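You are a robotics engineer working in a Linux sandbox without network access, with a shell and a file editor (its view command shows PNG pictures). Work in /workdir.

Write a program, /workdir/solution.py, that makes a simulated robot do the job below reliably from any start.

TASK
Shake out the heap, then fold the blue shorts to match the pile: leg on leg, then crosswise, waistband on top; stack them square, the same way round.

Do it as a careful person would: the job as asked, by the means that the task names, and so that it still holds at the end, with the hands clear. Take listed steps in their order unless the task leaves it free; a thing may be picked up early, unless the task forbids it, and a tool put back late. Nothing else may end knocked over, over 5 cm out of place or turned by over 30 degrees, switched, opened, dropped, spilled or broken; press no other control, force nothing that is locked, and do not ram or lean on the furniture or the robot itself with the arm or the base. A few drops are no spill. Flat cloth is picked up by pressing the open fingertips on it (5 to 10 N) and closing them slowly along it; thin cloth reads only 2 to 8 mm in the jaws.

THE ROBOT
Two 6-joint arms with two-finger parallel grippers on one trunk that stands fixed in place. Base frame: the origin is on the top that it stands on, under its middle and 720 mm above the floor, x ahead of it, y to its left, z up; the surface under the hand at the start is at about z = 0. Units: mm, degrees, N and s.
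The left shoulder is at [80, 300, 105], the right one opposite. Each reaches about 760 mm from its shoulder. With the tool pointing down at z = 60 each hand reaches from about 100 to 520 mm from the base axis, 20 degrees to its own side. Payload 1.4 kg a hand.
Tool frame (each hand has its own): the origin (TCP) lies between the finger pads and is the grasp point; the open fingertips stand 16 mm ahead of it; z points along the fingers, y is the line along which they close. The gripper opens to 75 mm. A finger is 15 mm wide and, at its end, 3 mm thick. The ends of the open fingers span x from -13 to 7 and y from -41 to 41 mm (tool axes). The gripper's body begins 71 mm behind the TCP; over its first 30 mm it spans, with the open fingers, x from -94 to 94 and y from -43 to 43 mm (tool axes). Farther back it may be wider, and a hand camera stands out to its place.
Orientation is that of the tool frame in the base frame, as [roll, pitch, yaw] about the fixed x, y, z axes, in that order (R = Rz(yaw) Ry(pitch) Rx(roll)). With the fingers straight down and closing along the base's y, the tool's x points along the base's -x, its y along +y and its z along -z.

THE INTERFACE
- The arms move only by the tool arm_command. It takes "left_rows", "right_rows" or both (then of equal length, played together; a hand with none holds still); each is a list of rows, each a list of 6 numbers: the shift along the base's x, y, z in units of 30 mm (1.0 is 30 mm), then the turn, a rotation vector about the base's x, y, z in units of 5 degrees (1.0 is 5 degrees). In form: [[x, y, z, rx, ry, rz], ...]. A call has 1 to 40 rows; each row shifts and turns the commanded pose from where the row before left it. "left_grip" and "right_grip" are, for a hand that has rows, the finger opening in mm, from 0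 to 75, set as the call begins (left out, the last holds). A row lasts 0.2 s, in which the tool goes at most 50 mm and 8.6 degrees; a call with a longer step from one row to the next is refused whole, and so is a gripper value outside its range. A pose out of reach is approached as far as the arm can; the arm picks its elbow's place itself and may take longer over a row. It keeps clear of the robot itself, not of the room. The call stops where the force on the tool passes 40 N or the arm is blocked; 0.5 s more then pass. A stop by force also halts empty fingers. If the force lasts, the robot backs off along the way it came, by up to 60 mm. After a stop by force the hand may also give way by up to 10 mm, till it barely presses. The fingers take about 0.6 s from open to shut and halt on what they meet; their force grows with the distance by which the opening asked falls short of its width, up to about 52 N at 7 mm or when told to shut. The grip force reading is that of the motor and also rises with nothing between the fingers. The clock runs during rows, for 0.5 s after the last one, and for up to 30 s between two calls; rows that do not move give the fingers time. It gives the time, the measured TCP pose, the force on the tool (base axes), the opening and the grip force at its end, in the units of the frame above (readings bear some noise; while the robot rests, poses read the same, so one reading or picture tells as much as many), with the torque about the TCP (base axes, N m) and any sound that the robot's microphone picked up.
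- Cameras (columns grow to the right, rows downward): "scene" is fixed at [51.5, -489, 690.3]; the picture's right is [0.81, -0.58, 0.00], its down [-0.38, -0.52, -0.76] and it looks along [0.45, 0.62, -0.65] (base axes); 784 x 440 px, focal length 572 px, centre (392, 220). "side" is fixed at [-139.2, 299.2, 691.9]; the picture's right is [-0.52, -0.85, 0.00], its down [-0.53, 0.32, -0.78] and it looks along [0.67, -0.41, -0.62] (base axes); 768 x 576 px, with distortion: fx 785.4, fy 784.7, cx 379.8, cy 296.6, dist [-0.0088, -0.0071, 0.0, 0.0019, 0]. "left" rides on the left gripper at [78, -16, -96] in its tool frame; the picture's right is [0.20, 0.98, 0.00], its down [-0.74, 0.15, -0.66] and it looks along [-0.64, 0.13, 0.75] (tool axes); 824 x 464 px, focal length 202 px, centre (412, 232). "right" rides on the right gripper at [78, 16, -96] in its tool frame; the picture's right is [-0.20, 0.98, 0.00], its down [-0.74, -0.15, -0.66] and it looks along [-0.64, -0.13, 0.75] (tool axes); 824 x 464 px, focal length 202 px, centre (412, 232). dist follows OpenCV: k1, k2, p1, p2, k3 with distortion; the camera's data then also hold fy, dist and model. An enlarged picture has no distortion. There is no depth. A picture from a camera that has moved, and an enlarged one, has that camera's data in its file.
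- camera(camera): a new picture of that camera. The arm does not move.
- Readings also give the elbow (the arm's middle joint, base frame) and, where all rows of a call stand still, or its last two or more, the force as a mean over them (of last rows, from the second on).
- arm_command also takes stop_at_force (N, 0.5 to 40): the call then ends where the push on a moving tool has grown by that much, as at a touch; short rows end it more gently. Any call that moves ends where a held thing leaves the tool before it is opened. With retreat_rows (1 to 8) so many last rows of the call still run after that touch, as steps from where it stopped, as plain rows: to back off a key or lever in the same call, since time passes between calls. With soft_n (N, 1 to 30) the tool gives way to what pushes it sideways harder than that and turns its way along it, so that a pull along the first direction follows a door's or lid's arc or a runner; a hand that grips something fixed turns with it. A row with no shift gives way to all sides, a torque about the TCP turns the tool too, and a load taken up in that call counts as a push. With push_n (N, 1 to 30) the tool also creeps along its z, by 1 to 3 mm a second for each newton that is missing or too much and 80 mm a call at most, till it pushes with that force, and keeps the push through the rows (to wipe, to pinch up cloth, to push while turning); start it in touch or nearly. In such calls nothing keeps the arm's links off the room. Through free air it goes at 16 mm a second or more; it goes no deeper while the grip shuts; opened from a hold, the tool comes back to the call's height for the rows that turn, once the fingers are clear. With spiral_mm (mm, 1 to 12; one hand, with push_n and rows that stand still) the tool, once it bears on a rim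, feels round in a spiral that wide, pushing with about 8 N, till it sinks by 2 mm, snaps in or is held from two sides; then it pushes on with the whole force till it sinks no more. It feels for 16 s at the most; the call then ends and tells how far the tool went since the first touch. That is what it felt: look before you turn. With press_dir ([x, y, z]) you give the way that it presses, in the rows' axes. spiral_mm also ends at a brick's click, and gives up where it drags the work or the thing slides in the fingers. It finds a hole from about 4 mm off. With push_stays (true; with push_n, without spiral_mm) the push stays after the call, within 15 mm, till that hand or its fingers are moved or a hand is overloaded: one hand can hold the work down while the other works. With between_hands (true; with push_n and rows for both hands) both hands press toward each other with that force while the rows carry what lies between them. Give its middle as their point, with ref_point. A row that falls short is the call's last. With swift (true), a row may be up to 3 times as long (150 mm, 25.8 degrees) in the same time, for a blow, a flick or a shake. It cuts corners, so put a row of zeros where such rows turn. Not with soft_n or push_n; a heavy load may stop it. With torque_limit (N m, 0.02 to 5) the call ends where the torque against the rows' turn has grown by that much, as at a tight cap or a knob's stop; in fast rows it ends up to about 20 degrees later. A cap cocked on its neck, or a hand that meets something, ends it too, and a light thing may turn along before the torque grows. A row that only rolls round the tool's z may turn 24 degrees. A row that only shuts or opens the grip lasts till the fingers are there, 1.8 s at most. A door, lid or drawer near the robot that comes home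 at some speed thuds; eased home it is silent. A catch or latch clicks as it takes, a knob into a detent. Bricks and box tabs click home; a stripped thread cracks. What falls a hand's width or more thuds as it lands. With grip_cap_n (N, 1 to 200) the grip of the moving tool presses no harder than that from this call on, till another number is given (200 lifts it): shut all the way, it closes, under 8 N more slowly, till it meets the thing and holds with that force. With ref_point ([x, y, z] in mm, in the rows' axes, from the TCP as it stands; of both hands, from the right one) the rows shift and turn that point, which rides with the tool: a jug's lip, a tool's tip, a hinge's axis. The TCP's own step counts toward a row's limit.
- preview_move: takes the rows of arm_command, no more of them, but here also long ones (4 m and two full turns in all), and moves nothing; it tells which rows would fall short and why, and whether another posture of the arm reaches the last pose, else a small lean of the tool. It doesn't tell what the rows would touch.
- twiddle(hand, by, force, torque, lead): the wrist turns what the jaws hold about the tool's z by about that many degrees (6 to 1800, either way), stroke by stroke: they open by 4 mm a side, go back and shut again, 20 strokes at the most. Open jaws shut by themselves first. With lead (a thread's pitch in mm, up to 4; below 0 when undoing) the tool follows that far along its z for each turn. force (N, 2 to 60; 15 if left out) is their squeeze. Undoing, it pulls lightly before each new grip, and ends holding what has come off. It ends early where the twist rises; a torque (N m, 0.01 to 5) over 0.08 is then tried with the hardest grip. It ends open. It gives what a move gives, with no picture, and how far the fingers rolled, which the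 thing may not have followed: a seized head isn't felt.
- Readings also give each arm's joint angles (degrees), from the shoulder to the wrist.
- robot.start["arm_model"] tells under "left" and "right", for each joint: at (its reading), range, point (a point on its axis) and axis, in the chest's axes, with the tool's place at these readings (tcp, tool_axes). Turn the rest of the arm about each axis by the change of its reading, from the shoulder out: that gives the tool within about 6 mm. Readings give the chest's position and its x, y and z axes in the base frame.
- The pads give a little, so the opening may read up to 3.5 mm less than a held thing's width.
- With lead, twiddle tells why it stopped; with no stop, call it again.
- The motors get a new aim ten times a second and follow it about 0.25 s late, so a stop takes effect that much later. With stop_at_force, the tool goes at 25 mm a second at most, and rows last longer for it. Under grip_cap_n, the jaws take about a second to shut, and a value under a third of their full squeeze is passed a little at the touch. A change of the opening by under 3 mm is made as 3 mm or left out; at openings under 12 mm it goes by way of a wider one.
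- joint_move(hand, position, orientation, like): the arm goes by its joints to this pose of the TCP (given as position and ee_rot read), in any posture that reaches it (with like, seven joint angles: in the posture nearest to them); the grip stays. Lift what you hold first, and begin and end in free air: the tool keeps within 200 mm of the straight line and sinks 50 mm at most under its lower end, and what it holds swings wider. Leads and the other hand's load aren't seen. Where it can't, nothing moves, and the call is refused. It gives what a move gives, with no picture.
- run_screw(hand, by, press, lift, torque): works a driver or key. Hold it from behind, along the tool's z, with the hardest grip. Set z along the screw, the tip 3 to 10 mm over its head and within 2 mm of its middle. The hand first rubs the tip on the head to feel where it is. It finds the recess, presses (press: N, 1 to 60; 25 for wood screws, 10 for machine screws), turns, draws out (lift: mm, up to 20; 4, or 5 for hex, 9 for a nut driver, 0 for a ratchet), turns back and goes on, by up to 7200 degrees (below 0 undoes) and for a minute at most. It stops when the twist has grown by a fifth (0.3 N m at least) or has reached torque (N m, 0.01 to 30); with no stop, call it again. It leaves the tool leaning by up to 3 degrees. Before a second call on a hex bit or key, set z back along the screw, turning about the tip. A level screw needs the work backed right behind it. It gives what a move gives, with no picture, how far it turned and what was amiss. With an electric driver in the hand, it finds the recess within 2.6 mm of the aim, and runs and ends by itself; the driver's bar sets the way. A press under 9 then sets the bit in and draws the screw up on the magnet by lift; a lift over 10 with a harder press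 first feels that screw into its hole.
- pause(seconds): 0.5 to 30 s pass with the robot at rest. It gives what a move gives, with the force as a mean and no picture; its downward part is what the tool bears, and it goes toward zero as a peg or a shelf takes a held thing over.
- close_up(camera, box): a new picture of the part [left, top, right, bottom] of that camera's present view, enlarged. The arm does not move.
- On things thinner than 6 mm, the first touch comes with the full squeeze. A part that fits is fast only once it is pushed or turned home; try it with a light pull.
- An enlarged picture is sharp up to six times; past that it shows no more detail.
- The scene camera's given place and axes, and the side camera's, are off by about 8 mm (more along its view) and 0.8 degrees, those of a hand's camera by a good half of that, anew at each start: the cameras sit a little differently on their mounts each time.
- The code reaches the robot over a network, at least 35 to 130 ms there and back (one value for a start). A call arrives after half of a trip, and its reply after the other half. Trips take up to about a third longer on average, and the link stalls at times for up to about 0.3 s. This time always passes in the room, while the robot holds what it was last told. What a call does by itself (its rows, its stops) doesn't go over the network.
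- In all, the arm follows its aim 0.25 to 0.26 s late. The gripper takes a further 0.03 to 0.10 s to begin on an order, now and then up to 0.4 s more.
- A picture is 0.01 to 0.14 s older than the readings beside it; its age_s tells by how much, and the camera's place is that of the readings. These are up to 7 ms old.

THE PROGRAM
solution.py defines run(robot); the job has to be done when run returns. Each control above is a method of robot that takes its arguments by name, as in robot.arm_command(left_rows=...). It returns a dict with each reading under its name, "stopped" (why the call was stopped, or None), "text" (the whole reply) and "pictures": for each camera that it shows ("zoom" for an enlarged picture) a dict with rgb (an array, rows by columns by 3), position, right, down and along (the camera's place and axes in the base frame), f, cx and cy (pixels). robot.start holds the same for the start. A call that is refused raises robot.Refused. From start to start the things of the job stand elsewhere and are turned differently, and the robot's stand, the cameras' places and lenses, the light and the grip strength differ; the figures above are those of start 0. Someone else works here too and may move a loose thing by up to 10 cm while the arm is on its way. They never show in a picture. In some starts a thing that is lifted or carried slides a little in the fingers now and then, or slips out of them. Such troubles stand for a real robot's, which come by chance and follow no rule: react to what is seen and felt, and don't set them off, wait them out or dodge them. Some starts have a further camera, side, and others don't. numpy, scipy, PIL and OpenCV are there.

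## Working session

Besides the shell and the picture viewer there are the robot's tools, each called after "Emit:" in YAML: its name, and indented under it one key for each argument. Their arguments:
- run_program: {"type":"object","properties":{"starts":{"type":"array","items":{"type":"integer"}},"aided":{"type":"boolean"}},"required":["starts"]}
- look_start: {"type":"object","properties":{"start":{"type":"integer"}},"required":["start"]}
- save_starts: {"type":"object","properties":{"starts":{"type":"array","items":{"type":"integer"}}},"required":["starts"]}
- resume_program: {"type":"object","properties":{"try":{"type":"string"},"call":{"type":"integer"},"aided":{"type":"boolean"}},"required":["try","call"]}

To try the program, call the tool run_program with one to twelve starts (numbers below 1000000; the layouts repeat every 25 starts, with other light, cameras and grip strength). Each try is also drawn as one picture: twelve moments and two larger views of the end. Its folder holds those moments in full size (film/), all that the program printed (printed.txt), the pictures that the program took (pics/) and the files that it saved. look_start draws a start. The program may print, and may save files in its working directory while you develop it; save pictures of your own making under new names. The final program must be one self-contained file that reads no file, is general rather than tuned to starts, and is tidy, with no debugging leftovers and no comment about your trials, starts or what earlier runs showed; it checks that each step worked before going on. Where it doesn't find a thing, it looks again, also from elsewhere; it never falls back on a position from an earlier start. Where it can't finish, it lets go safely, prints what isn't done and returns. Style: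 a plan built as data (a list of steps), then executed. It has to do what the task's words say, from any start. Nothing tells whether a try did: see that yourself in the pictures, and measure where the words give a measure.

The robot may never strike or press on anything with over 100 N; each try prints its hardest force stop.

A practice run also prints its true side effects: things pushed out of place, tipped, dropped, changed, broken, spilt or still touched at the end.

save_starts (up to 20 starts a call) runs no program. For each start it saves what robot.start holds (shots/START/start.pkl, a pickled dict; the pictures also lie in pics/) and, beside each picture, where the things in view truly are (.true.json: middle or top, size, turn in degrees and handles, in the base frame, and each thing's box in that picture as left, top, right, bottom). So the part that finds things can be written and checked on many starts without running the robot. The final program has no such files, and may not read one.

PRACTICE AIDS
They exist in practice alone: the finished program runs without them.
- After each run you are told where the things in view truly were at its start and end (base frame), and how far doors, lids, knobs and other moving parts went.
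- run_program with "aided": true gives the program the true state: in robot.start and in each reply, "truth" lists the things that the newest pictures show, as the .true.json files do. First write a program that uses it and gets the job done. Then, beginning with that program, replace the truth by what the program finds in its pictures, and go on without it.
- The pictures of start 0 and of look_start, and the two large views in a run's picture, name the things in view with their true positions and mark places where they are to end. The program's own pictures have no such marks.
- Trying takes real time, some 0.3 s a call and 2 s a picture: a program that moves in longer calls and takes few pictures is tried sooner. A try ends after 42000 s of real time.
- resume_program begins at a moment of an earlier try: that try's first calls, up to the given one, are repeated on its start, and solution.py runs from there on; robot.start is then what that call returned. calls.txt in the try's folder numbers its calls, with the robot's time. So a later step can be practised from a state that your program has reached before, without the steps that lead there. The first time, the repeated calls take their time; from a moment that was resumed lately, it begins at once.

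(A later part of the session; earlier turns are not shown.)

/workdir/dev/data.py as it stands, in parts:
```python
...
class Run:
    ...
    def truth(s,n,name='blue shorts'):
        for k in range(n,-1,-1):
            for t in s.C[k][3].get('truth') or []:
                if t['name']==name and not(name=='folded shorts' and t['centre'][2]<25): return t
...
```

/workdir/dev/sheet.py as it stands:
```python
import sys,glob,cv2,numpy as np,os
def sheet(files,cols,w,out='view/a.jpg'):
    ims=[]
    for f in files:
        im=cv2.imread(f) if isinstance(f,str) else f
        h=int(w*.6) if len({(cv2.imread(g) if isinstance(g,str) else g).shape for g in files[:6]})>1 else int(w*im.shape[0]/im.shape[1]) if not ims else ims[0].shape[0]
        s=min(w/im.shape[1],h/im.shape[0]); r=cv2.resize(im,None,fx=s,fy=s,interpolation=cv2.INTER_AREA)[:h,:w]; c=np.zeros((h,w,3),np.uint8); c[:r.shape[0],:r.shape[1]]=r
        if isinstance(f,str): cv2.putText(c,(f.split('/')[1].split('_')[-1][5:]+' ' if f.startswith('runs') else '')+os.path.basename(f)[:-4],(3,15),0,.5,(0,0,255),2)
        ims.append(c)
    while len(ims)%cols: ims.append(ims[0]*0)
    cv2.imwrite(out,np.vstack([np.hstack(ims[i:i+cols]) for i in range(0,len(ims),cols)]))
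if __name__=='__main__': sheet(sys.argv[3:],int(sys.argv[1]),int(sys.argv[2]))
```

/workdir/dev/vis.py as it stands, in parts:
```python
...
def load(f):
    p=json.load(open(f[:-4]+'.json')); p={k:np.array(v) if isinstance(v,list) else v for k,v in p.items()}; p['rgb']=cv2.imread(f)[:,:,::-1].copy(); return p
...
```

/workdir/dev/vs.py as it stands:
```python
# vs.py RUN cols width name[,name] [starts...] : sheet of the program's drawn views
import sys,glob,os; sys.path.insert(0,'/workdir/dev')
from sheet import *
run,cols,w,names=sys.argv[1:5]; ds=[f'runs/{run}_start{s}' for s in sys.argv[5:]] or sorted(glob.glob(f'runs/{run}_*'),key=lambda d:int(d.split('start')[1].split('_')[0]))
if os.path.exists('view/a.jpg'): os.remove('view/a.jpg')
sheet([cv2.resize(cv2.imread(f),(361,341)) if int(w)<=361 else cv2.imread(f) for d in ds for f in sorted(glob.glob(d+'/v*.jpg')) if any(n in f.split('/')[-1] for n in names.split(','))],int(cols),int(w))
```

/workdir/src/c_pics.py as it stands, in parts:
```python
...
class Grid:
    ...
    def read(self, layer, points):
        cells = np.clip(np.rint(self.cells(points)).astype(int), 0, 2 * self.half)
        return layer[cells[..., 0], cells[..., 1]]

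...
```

```bash
cd /workdir; cat > dev/sum.sh <<'E'
for d in runs/$1_*; do printf "${d##*start} "; sed 's/array//g; s/  */ /g; s/\.0\b//g; s/, /,/g; s/\[ /[/g' $d/log.txt | grep -E "^($2)" | cut -c1-200 | sed "s/'//g" | tr '\n' '|'; echo; done
E
sh dev/sum.sh 020 "VARIANT|span|hems|halved|grips|placed|edges|end|bared"; python3 dev/vs.py 020 6 300 end
```

```text
175 VARIANT {skip: 0,skew: (2,-4),gap: 22,first: -15}|span 290 245|span 375 345|hems [478.8 175.3] [493.8 86.5]|hems [586.5 158.9] [494. 121.6]|hems [576.4 142.9] [498. 111.5]|hems [491.1 97.5] [491.1 97.5]|span 356|bared 0|halved -84 0.92 [-3.4 -8.8] [474.9 277.2]|grips [[251,240],[221,47]] 184 196|placed -15 [[239,229],[223,52]] [67. 68.]|edges [-6. -9.] [274. 271.] [-5. -6. 5. -12.]|end [[104,228,44],[131,220,43],[-6,158,78],[9,156,51],[9,7,56]] quad [[272,252],[71,249],[10,-2],[246,9]] 95|end [[104,228,44],[131,220,43],[-6,158,78],[9,156,51],[9,7,56]] quad [[274,251],[71,249],[10,-2],[255,8]] 93|
176 VARIANT {skip: 0,skew: (-4,6),gap: 22,first: -40}|span 290 197|span 267 245|span 405 360|hems [487.5 186.1] [483.8 153.1]|hems [478.3 170.4] [484.3 152.3]|span 374|bared 0|halved -81 0.83 [-4.3 -7.6] [479.5 309.6]|grips [[246,233],[241,64]] 158 169|placed 55 [[243,224],[235,70]] [66. 68.]|edges [-2. -5.] [272. 275.] [1. 1. 2. -14.]|end [[113,244,43],[139,219,44],[6,174,64],[70,164,44],[34,171,72]] quad [[267,255],[29,206],[5,5],[260,22]] 110|
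177 VARIANT {skip: 1,skew: (2,-4),gap: 22,first: -40}|span 290 251|span 345 338|hems [473. 167.3] [485.8 111. ]|hems [480.5 124.7] [487.5 111.5]|span 372|bared 1197|halved -80 0.9 [-11.2 -12.1] [510.5 282.6]|grips [[246,242],[214,48]] 185 195|placed 15 [[238,234],[219,52]] [68. 67.]|edges [-16. -1.] [274. 309.] [-16. 5. 7. 24.]|end [[80,253,44],[155,238,44],[-4,163,99],[21,164,47],[-10,7,53]] quad [[75,267],[-10,7],[236,9],[272,258]] 102|
180 VARIANT {skip: 1,skew: (-4,6),gap: 22,first: -15}|span 290 246|span 376 345|hems [520. 160.4] [486.1 90.9]|hems [477.5 103.6] [487. 89.6]|span 349|bared 0|halved -80 0.9 [-4.4 -10.4] [491.9 286.2]|grips [[237,244],[230,35]] 197 207|placed -15 [[232,234],[226,40]] [68. 67.]|edges [-14. -9.] [264. 275.] [-8. -2. -7. -10.]|end [[16,241,42],[93,222,44],[-13,195,59],[9,194,57],[-12,18,53]] quad [[246,276],[15,250],[-12,18],[242,10]] 91|end [[16,241,42],[93,222,44],[-13,195,59],[9,194,57],[-12,18,53]] quad [[247,276],[15,250],[-12,18],[242,8]] 83|
183 VARIANT {skip: 0,skew: (2,-4),gap: 34,first: -40}|span 290 246|span 395 345|hems [502. 58.9] [485.9 7. ]|hems [482. 36.7] [482. 36.7]|span 353|bared 0|halved -82 0.92 [8.7 -3.1] [474.8 283.4]|grips [[255,244],[226,52]] 183 190|placed -40 [[241,230],[226,60]] [78. 68.]|edges [-14. -9.] [284. 285.] [-4. -2. 11. -9.]|end [[96,246,43],[128,197,43],[20,193,95],[17,169,63],[31,29,58]] quad [[278,258],[73,252],[24,10],[247,16]] 101|
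184 VARIANT {skip: 0,skew: (-4,6),gap: 34,first: -40}|span 290 245|span 368 342|hems [467.2 146.7] [522.7 72.5]|hems [538. 90.4] [538. 90.4]|span 359|bared 0|halved -83 0.9 [-2.3 -5.2] [473.7 283.6]|grips [[244,251],[229,48]] 192 201|placed -40 [[233,238],[223,53]] [62. 68.]|edges [-12. -7.] [266. 293.] [-5. -3. -4. 10.]|end [[76,262,46],[78,222,43],[7,137,70],[-9,166,45],[-6,11,47]] quad [[250,268],[65,287],[-2,-2],[242,14]] 86|
187 VARIANT {skip: 1,skew: (2,-4),gap: 34,first: -15}|span 290 248|span 387 366|hems [492.5 152.3] [510. 74.3]|hems [508.7 75.4] [508.7 75.4]|span 370|bared 0|halved -83 0.88 [-7.4 -7.3] [475.2 299.9]|grips [[244,268],[218,46]] 211 221|placed -15 [[235,258],[218,49]] [70. 69.]|edges [-14. -11.] [260. 311.] [-10. -6. -12. 26.]|end [[94,315,28],[71,237,44],[-12,149,59],[-7,182,44],[7,3,46]] quad [[253,289],[91,321],[11,-11],[237,13]] 88|end [[94,315,28],[71,237,44],[-12,149,59],[-7,182,44],[7,3,46]] quad [[253,289],[91,321],[11,-11],[239,11]] 85|
190 VARIANT {skip: 1,skew: (-4,6),gap: 34,first: -40}|span 290 248|span 375 346|hems [503.6 116.3] [505.4 95.9]|span 367|bared 0|halved -79 0.92 [-3.5 -7.6] [476.8 278.9]|halved -79 0.88 [-2.6 -16.9] [474.3 280.4]|grips [[233,249],[229,43]] 194 197|placed -25 [[222,252],[226,53]] [77. 66.]|edges [-16. 3.] [270. 279.] [-12. 13. 0. -7.]|end [[81,211,43],[163,215,44],[-9,188,60],[-8,196,53],[5,20,50]] quad [[244,282],[-10,198],[-7,19],[263,23]] 96|
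192 VARIANT {skip: 0,skew: (2,-4),gap: 22,first: -40}|span 290 252|span 378 347|hems [486.4 183.5] [489.6 156. ]|hems [491.4 171.1] [489.7 155.4]|span 372|bared 0|halved -81 0.92 [-5. -5.4] [480.1 283.2]|grips [[239,244],[222,44]] 189 198|placed 0 [[233,232],[222,46]] [76. 66.]|edges [-14. -7.] [268. 283.] [-13. -6. -1. 1.]|end [[61,275,42],[100,202,44],[-1,164,75],[-12,150,49],[2,1,69]] quad [[61,286],[0,-4],[242,1],[240,269]] 92|
194 VARIANT {skip: 0,skew: (-4,6),gap: 22,first: -15}|span 290 239|span 368 333|hems [503.4 35.8] [493.3 18.1]|span 351|bared 0|halved -86 0.91 [-4.5 -15.2] [481. 278.8]|halved -71 0.88 [17.6 -8.8] [478.2 281.6]|grips [[247,241],[233,49]] 180 188|placed 0 [[242,226],[233,51]] [88. 64.]|edges [-10. -11.] [286. 281.] [-7. -9. 16. -14.]|end [[84,274,44],[102,207,44],[34,210,92],[11,198,54],[0,58,53]] quad [[85,289],[-2,38],[251,15],[275,258]] 92|end [[84,274,44],[102,207,44],[34,210,92],[11,198,54],[0,58,53]] quad [[85,289],[-2,38],[261,13],[276,258]] 92|
195 VARIANT {skip: 1,skew: (2,-4),gap: 22,first: -40}|span 290 242|span 361 333|hems [514.3 188.1] [519.5 167.6]|span 374|bared 0|halved -84 0.84 [-0.1 -12.4] [472.8 309.4]|grips [[245,239],[223,60]] 168 177|placed -5 [[235,225],[220,65]] [58. 65.]|edges [-24. -13.] [270. 275.] [-21. -5. -1. -8.]|end [[77,264,44],[129,212,43],[-6,139,93],[7,174,49],[19,202,46]] quad [[52,271],[22,-11],[264,33],[258,259]] 99|
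196 VARIANT {skip: 1,skew: (-4,6),gap: 22,first: -40}|span 290 240|span 387 345|hems [499.8 165.1] [506.8 101.2]|hems [507.1 106.1] [507.1 106.1]|span 301|bared 0|halved -77 0.93 [-6. -3.2] [473.5 283.3]|grips [[234,234],[230,40]] 183 193|placed 70 [[234,221],[225,44]] [63. 66.]|edges [-2. -15.] [276. 281.] [-2. -2. 8. 0.]|end [[104,258,44],[151,225,44],[12,181,58],[51,178,55],[19,13,53]] quad [[264,258],[12,181],[19,13],[253,11]] 96|
```

View /workdir/view/a.jpg

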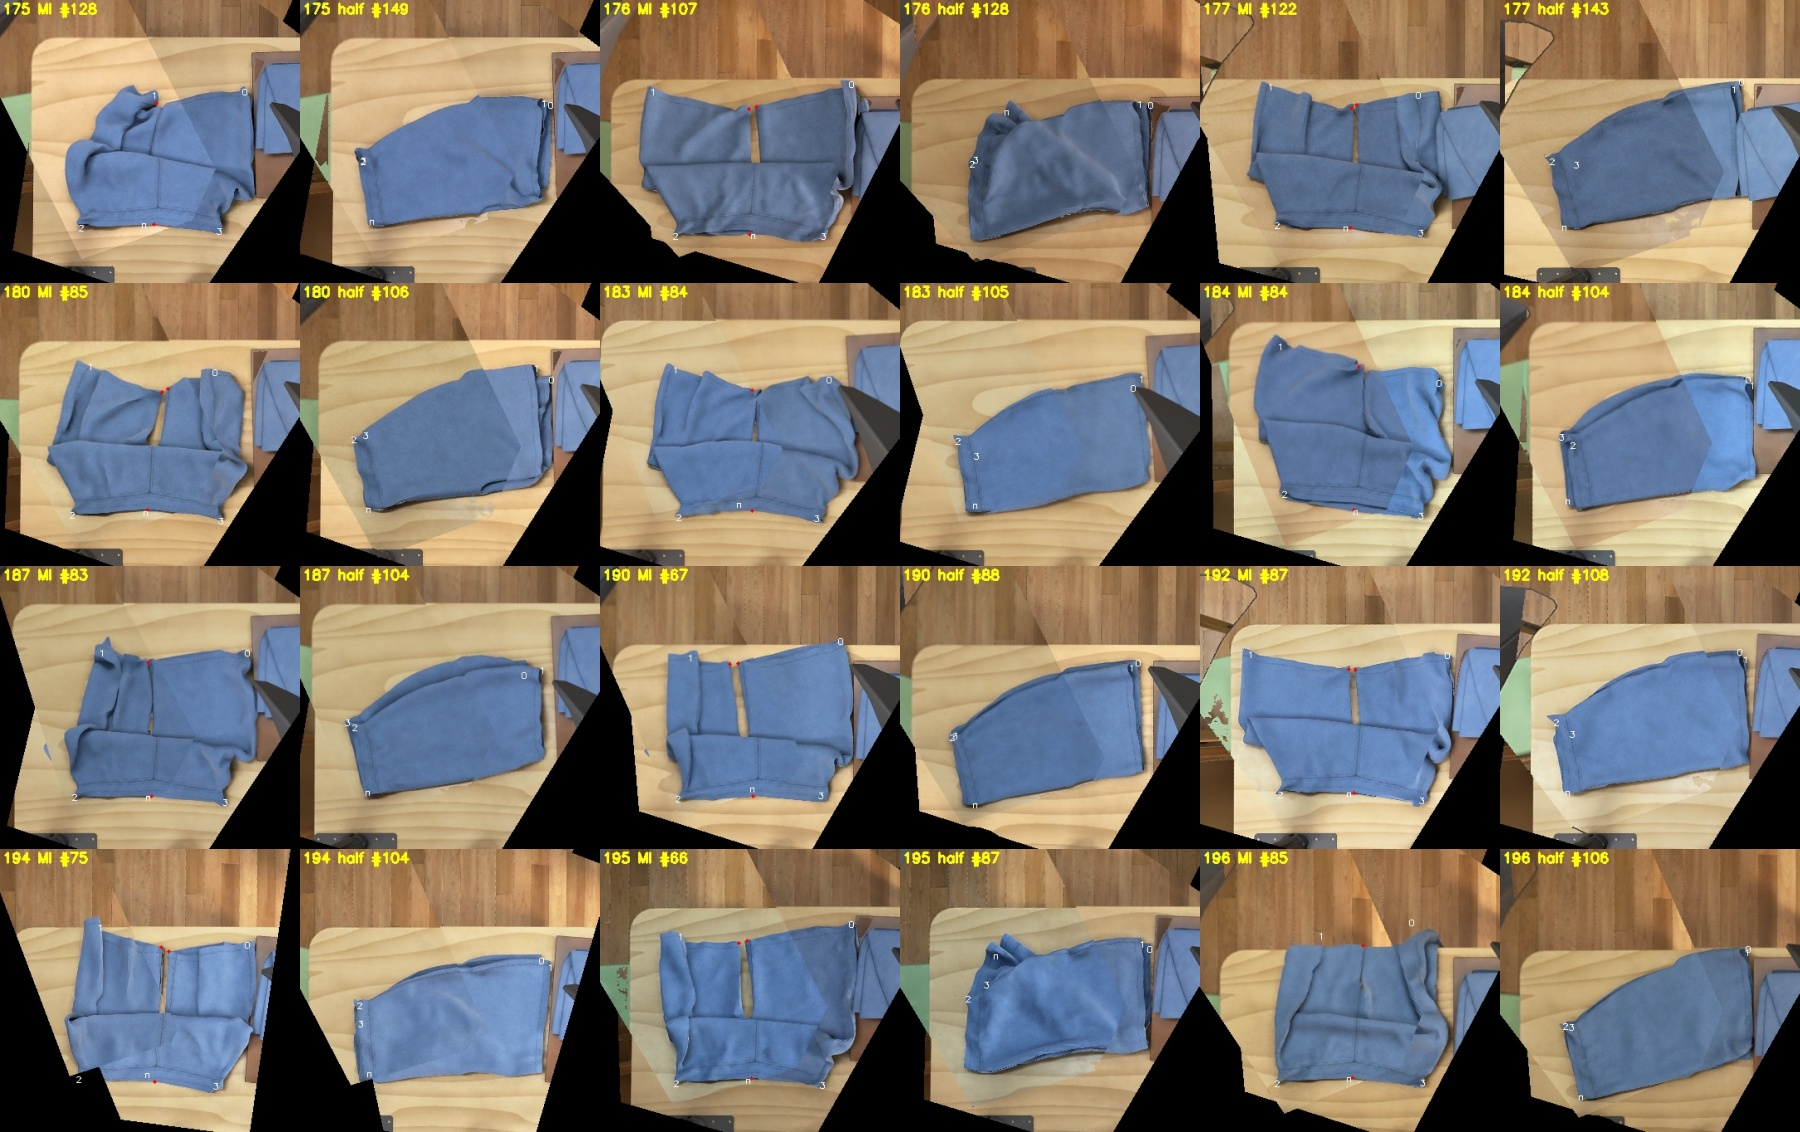

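```bash
cd /workdir; python3 dev/vs.py 020 6 300 MI,half; python3 - <<'E'
import sys,re; sys.path.insert(0,'/workdir/dev')
from data import *
R=Run('020',177); last=None
for n,c in R.C.items():
    for t in c[3].get('truth') or []:
        if t['name']=='folded shorts' and t['centre'][2]>25 and t['centre']!=last: last=t['centre']; print(n,c[1],last,t['yaw'])
for s in [175,176,177,180,183,184,187,190,192,194,195,196]:
    R=Run('020',s); print(s,[R.truth(n)['lies_open'] for n,c in R.C.items() if c[1]=='camera' and c[2]['camera']=='scene'],end=' ')
    L=open(R.d+'/log.txt').read()
    print(' '.join(('|' if l.split()[1]=='7' else '+')+'/'.join(f'{"LR"[int(h)]}{w}' for h,w in re.findall(r'(\d): \([\d.]+, \d+, ([\d.]+)',l)) for l in L.split('\n') if l.startswith('TRY')))
E
```

```text
0 start [357.0, -284.0, 34.0] 90.0
61 arm_command [357.0, -284.0, 33.0] 90.0
62 arm_command [358.0, -283.0, 33.0] 90.0
65 arm_command [357.0, -283.0, 33.0] 90.0
66 arm_command [347.0, -243.0, 33.0] 100.0
67 arm_command [347.0, -243.0, 34.0] 100.0
175 [0.73, 0.11] |L4.7 |R2.8 |L3.4/R3.1 |L3.7 |L0.0 +L0.0 +L0.0 |L1.9 |L8.1/R4.7 |L7.8/R7.8
176 [0.57, 0.77, 0.1] |L8.2 |R5.3 |L4.3/R3.0 |L3.6/R4.0 |L3.0 |L8.2/R4.3 |L7.6/R8.9
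177 [0.71, 0.09] |L7.2 |R2.9 |L3.2/R0.0 +R0.0 +R0.0 |L3.6/R4.2 |L5.0 |L7.8/R3.6 |L5.6/R5.4
180 [0.74, 0.1] |L4.7 |R2.6 |L2.9/R3.6 |L4.9 |L4.2/R3.4 |L8.3/R7.4
183 [0.79, 0.11] |L8.1 |R2.7 |L3.5/R7.0 |L3.8 |L4.6/R4.6 |L6.2/R8.6
184 [0.79, 0.09] |L4.6 |R3.0 |L8.6/R2.7 |L8.4 |L8.1/R3.0 |L5.1/R8.9
187 [0.7, 0.11] |L4.7 |R2.8 |L3.4/R3.4 |L3.7 |L4.7/R8.4 |L3.7/R8.1
190 [0.67, 0.09] |L4.7 |R2.9 |L4.0/R2.2 |L4.7/R3.6 |L0.0/R8.3 +L0.0 +L0.0 |L7.2/R9.4
192 [0.8, 0.09] |L4.9 |R3.4 |L2.7/R6.8 |L3.8 |L7.6/R3.4 |L5.7/R8.0
194 [0.67, 0.09] |L7.5 |R3.6 |L3.2/R8.5 |L4.5/R3.2 |L6.1/R2.7 +R2.3 +R2.2 |L6.8/R8.8
195 [0.78, 0.1] |L4.8 |R2.6 |L3.8/R3.2 |L8.0/R3.8 |L7.7/R6.4
196 [0.54, 0.1] |L7.2 |R2.9 |L3.0/R6.8 |L2.3 |L4.2/R3.6 |L8.0/R6.8
```

View /workdir/view/a.jpg

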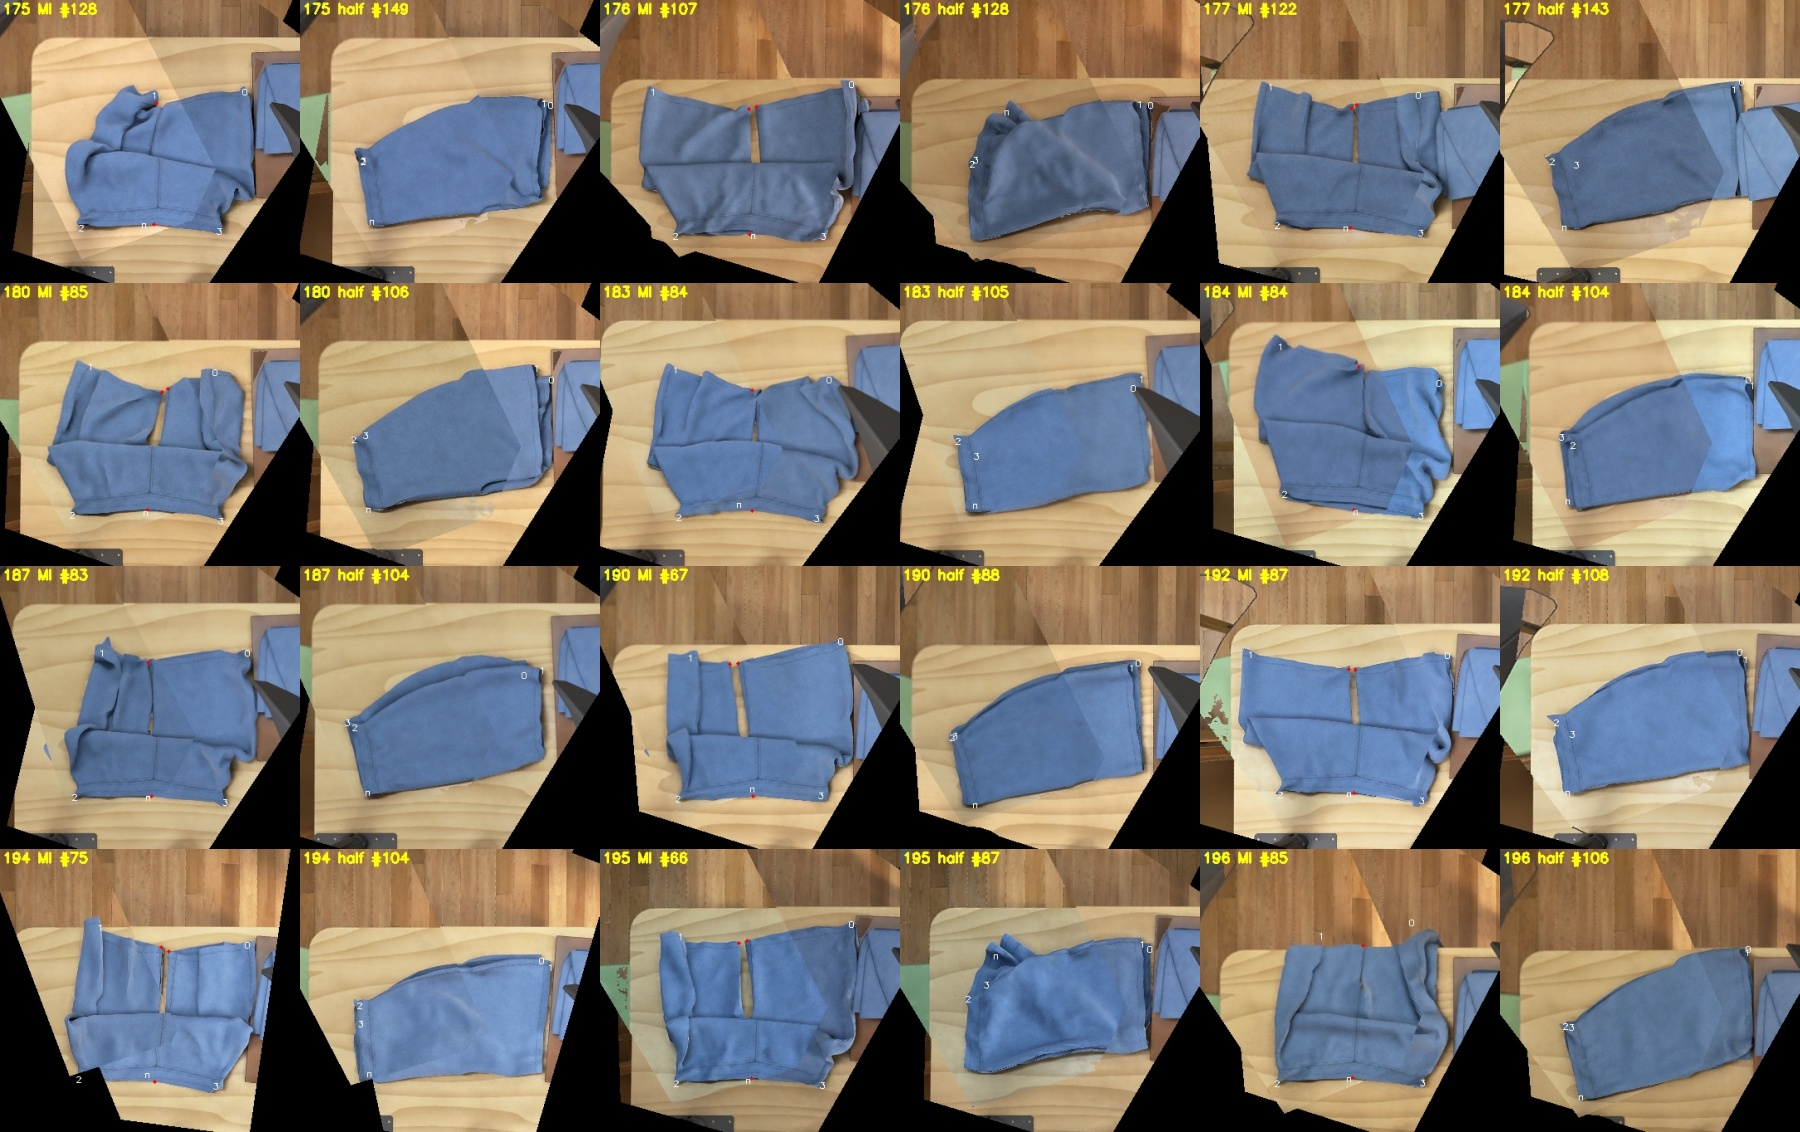

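```bash
cd /workdir; F='s/array//g; s/  */ /g; s/\.0\b//g; s/\. / /g; s/\.\]/]/g; s/real=[0-9]* cpu=[0-9.]* //; s/\[ /[/g; s/_grip//g'; sed "$F" runs/020_start177/log.txt | awk '/^#43 /,/^#69 /' | grep -v "camera\|close_up" | cut -c1-200; echo; sed "$F" runs/020_start194/log.txt | awk '/^#38 /,/^#50 /' | cut -c1-90; echo;  sed "$F" runs/020_start190/log.txt | awk '/^halved/{n++} n==1' | head -12 | cut -c1-200; python3 - <<'E'
import sys,re; sys.path.insert(0,'/workdir/dev')
from data import *
for run in ('015','019','020'):
  for d in sorted(glob.glob(f'runs/{run}_*')):
    s=int(d.split('start')[1]); f=glob.glob(d+'/v*MI.pkl')
    if not f or not glob.glob(d+'/v*half*.pkl'): continue
    n=pickle.load(open(f[0],'rb'))[0]; m=pickle.load(open(glob.glob(d+'/v*half*.pkl')[0],'rb'))[0]; R=Run(run,s)
    print(s,[c[3]['left_grip_width'] for k,c in R.C.items() if n<k<m and c[1]=='arm_command' and c[3]['left_grip_width']<20][-6:],[c[3]['right_grip_width'] for k,c in R.C.items() if n<k<m and c[1]=='arm_command' and c[3]['left_grip_width']<20][-5::2])
E
python3 dev/vs.py 020 6 300 first,pair 175 176 177 194 184 196
```

```text
#43 t=67.1 6 L[201 184 34] F[2 -1 1] w5.2/58 R[240 35 25] F[2 2 16] w2.9/58 n[202 136 3] 
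#44 t=68.3 1 {'left': 45, 'right': 45} L[197 181 32] F[1 0 1] w45.2/0 R[235 20 23] F[0 -1 16] w44.5/0 n[206 134 2] 
#45 t=69.9 4 L[190 175 90] F[-0 -0 -1] w45.2/0 R[227 3 46] F[-0 -0 -2] w44.8/0 n[206 133 2] 
#46 t=73.9 15 {'left': 75, 'right': 75, 'swift': True} L[257 178 484] F[0 -1 -1] w75/0 R[454 -284 356] F[0 -0 -1] w74.8/0 n[206 133 2] 
#47 t=74.8 1 L[257 178 484] F[0 -0 -2] w75/0 R[454 -284 357] F[-1 0 -0] w74.8/0 n[206 133 2] 
pinch 10.7 [[-46, -18, 145, 52, -4, 53], [44, 14, 123, 32, -22, 115]] {0: (([193., 240., 0]), -90, -97), 1: (([244., 16., 0]), -90, -64)}
#52 t=79.8 14 {'left': 40, 'right': 40, 'swift': True} L[237 174 229] F[0 -0 0] w40/0 R[439 -94 213] F[1 -0 1] w39.8/0 n[206 133 2] right hand out of reach, approached as far as the arm can: row 8 (ro
#53 t=81 6 {'left': 40, 'right': 40, 'swift': True} L[224 196 158] F[1 0 0] w40/0 R[408 -63 173] F[0 -0 2] w39.8/0 n[206 133 2] right hand out of reach, approached as far as the arm can: row 2 (row 2:
#54 t=81.8 4 {'left': 40, 'right': 40, 'swift': True} L[216 208 132] F[1 0 0] w40/0 R[404 -57 167] F[2 -0 0] w39.8/0 n[206 133 2] right hand out of reach, approached as far as the arm can: row 1 (row 
#55 t=83 3 {'left': 40, 'right': 40, 'swift': True} L[191 231 75] F[1 -1 1] w40/0 R[343 -44 94] F[0 -0 0] w39.8/0 n[206 133 2] 
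#58 t=85.2 5 L[193 230 48] F[1 -0 0] w40/0 R[342 -41 63] F[1 0 0] w39.8/0 n[206 133 2] 
#59 t=86.4 2 L[196 227 42] F[0 0 0] w40/0 R[322 -36 60] F[2 -0 2] w39.8/0 n[206 133 2] 
#60 t=87.3 1 L[196 227 42] F[1 1 1] w40/0 R[322 -36 60] F[2 -1 2] w39.8/1 n[206 133 2] 
#61 t=89.6 8 L[194 227 21] F[-3 -1 15] w39.7/0 R[321 -45 46] F[-2 -1 18] w39.9/1 n[206 133 2] 
#62 t=93.1 1 {'left': 0, 'right': 0, 'grip_cap_n': 25} L[205 225 21] F[0 -1 13] w3.9/25 R[321 -45 47] F[-3 -0 20] w0/2 n[206 133 2] 
#63 t=94.5 1 {'left': 0, 'right': 0, 'grip_cap_n': 200} L[205 225 21] F[-1 -1 14] w3.2/58 R[321 -45 47] F[-3 -2 20] w0/2 n[206 133 2] 
TRY 7 {0: (1.5, 40, 3.2, ([11 , -2.7, 2.3])), 1: (1.5, 40, 0, ([73.4, -55.6, 30.4]))}
#64 t=95.5 1 {'right': 40} L[205 225 21] F[-1 0 13] w3.2/58 R[338 -41 54] F[2 -0 18] w39.7/0 n[206 133 2] 
#65 t=97.9 6 L[206 226 22] F[-1 0 6] w3.2/58 R[340 -42 54] F[0 -2 7] w39.9/0 n[206 133 2] STOP stopped in row 6 (right hand): the arm was blocked (hand on something outside); the commanded pose is now
#66 t=99.4 4 L[205 225 21] F[0 0 14] w3.2/58 R[273 0 29] F[6 -14 25] w39.5/0 n[206 133 2] stops so far: 1
#67 t=101.8 1 {'right': 0, 'grip_cap_n': 25} L[205 225 21] F[-2 0 15] w3.7/26 R[258 -6 22] F[4 -15 26] w0/44 n[206 133 2] stops so far: 1
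#68 t=103.2 1 {'right': 0, 'grip_cap_n': 200} L[206 225 21] F[-0 1 14] w3.2/58 R[258 -6 22] F[4 -16 27] w0/44 n[206 133 2] stops so far: 1
TRY 4 {1: (1.5, 40, 0, ([12.2, -27.8, -0.6]))}
#69 t=104.2 1 {'right': 40} L[206 225 21] F[-1 0 15] w3.2/58 R[274 2 29] F[4 -13 24] w39.5/0 n[206 133 2] stops so far: 1

#38 t=62.8 11 {'left': 75, 'right': 75, 'swift': True} L[253 176 486] F[0 -0 -2] w74.6/0 R
#39 t=63.6 1 L[254 177 486] F[1 -0 -1] w74.6/0 R[416 -290 412] F[-0 1 -2] w75/0 n[220 86 3
#40 t=None camera left ([[547, -54, -93], [601, 195, -107], [207, 204, 7], [189, -61, 3], 
#41 t=None camera right ([[547, -54, -93], [601, 195, -107], [207, 204, 7], [189, -61, 3],
#42 t=None close_up left [515, 0, 824, 202] ([[547, -54, -93], [601, 195, -107], [207, 204
#43 t=None close_up right [65, 49, 377, 254] ([[547, -54, -93], [601, 195, -107], [207, 20
pinch 0 [[-37, -6, 136, 52, 3, 49], [61, 13, 115, 53, -3, -30]] {0: (([219., 196., 0]), -9
#44 t=70 16 {'left': 40, 'right': 40, 'swift': True} L[222 212 78] F[0 1 1] w39.6/0 R[202 
#45 t=None camera left ([[547, -54, -93], [601, 195, -107], [207, 204, 7], [189, -61, 3], 
#46 t=None camera right ([[547, -54, -93], [601, 195, -107], [207, 204, 7], [189, -61, 3],
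#47 t=71.5 3 L[221 213 48] F[-1 0 0] w39.6/0 R[202 -77 54] F[-0 -0 -0] w40/0 n[220 86 31] 
#48 t=72.3 1 L[220 208 40] F[-0 1 1] w39.6/0 R[199 -80 40] F[-0 -0 0] w40/0 n[220 86 31] 
#49 t=73.1 1 L[221 208 40] F[1 -0 1] w39.6/0 R[202 -79 38] F[0 -1 1] w40/0 n[219 86 31] 
#50 t=74.7 5 L[215 210 19] F[-0 0 15] w39.4/0 R[201 -79 17] F[-2 2 16] w39.8/0 n[220 86 31

halved -79 0.92 [-3.5 -7.6] [476.8 278.9]
pinch 10.4 [[-31, 44, 67, 61, -9, -29], [64, 20, 106, 43, 18, 64]] {0: (([446., 64., 0]), 1, 0), 1: (([247., 28., 0]), 1, 2)}
#91 t=150.7 13 {'left': 75, 'right': 75, 'swift': True} L[408 94 321] F[-0 -0 1] w74.5/0 R[240 22 96] F[-0 -0 1] w74.9/0 n[166 247 12] left hand out of reach, approached as far as the arm can: row 10 
#92 t=151.7 3 {'left': 75, 'right': 75, 'swift': True} L[415 91 245] F[-0 1 0] w74.5/0 R[234 29 84] F[0 0 1] w74.9/0 n[166 247 12] left hand out of reach, approached as far as the arm can: row 2 (row 
#93 t=152.5 1 {'left': 75, 'right': 75} L[409 84 216] F[0 0 0] w74.5/0 R[234 27 79] F[-0 -1 0] w74.9/0 n[166 247 12] 
#94 t=None camera left ([[509, -145, 13], [495, -129, 29], [328, 304, 16], [332, 298, 20], [166, 247, 12]], 0.48, 38)
#95 t=None camera right ([[509, -145, 13], [495, -129, 29], [328, 304, 16], [332, 298, 20], [166, 247, 12]], 0.48, 38)
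#96 t=153.8 3 L[415 77 192] F[-0 0 1] w74.5/0 R[235 27 51] F[-1 -0 1] w74.9/0 n[166 247 12] 
#97 t=154.8 2 L[429 71 162] F[-2 2 -1] w74.5/0 R[237 28 41] F[-1 0 1] w74.9/0 n[166 247 12] 
#98 t=155.6 1 L[431 65 168] F[-2 1 -0] w74.5/0 R[236 28 41] F[0 -0 1] w74.9/0 n[166 247 12] 
#99 t=157.2 5 L[430 65 132] F[0 -0 1] w74.5/0 R[236 26 21] F[-1 -2 14] w74.9/0 n[165 246 12] 
#100 t=160.4 12 {'left': 0, 'right': 0, 'grip_cap_n': 25} L[428 107 116] F[2 -2 0] w14.8/0 R[237 56 21] F[-2 -4 16] w17.6/6 n[164 243 11] 
130 [12.1, 7.9, 7.7, 4.8, 4.8, 4.8] [4.8, 4.6, 4.6]
131 [10.2, 9.1, 9.1, 7.4, 7.4, 7.0] [2.4, 2.2, 2.2]
135 [10.8, 8.0, 7.2, 5.7, 4.9, 4.9] [4.9, 3.2, 3.2]
140 [6.9, 6.9, 6.3, 4.4, 4.4, 4.4] [4.2, 4.0, 3.8]
151 [6.9, 6.9, 6.2, 4.6, 4.6, 4.6] [3.7, 3.5, 3.2]
153 [7.2, 5.3, 4.9, 4.6, 4.6, 4.6] [4.2, 3.8, 3.4]
157 [5.0, 4.5, 4.5, 4.3, 4.3, 4.3] [4.2, 4.2, 4.2]
162 [5.6, 4.9, 4.5, 4.2, 4.2, 4.2] [3.8, 3.8, 3.8]
164 [7.0, 7.0, 6.5, 6.3, 6.3, 4.1] [3.5, 3.4, 3.4]
166 [5.9, 5.6, 5.6, 4.3, 4.3, 4.3] [4.0, 4.0, 4.0]
173 [6.3, 6.3, 5.9, 4.3, 4.3, 4.3] [3.6, 3.6, 3.6]
175 [9.6, 8.1, 7.8, 4.3, 4.3, 4.3] [4.7, 4.3, 4.3]
176 [8.2, 8.2, 8.2, 7.6, 7.6, 7.9] [4.3, 4.0, 4.0]
177 [7.8, 7.8, 7.5, 6.4, 6.3, 6.4] [3.6, 3.6, 3.6]
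180 [5.0, 4.2, 4.1, 3.7, 3.7, 3.7] [3.4, 3.4, 3.4]
183 [7.6, 4.6, 4.3, 4.3, 4.3, 4.3] [4.6, 4.3, 4.3]
184 [8.1, 8.1, 7.8, 5.4, 5.4, 5.7] [3.0, 2.7, 2.7]
187 [5.6, 4.7, 4.7, 4.0, 4.0, 4.0] [8.4, 7.4, 7.4]
190 [5.8, 4.7, 4.3, 4.3, 4.3, 4.3] [3.6, 3.6, 3.6]
192 [7.6, 7.6, 7.6, 7.6, 7.6, 7.2] [3.4, 3.4, 3.0]
194 [4.4, 4.4, 4.3, 4.3, 4.3, 4.4] [3.2, 3.2, 3.2]
195 [8.0, 8.0, 8.0, 2.6, 2.6, 2.6] [3.8, 3.8, 3.8]
196 [4.8, 4.2, 4.2, 4.0, 4.0, 4.0] [3.6, 3.6, 3.6]
```

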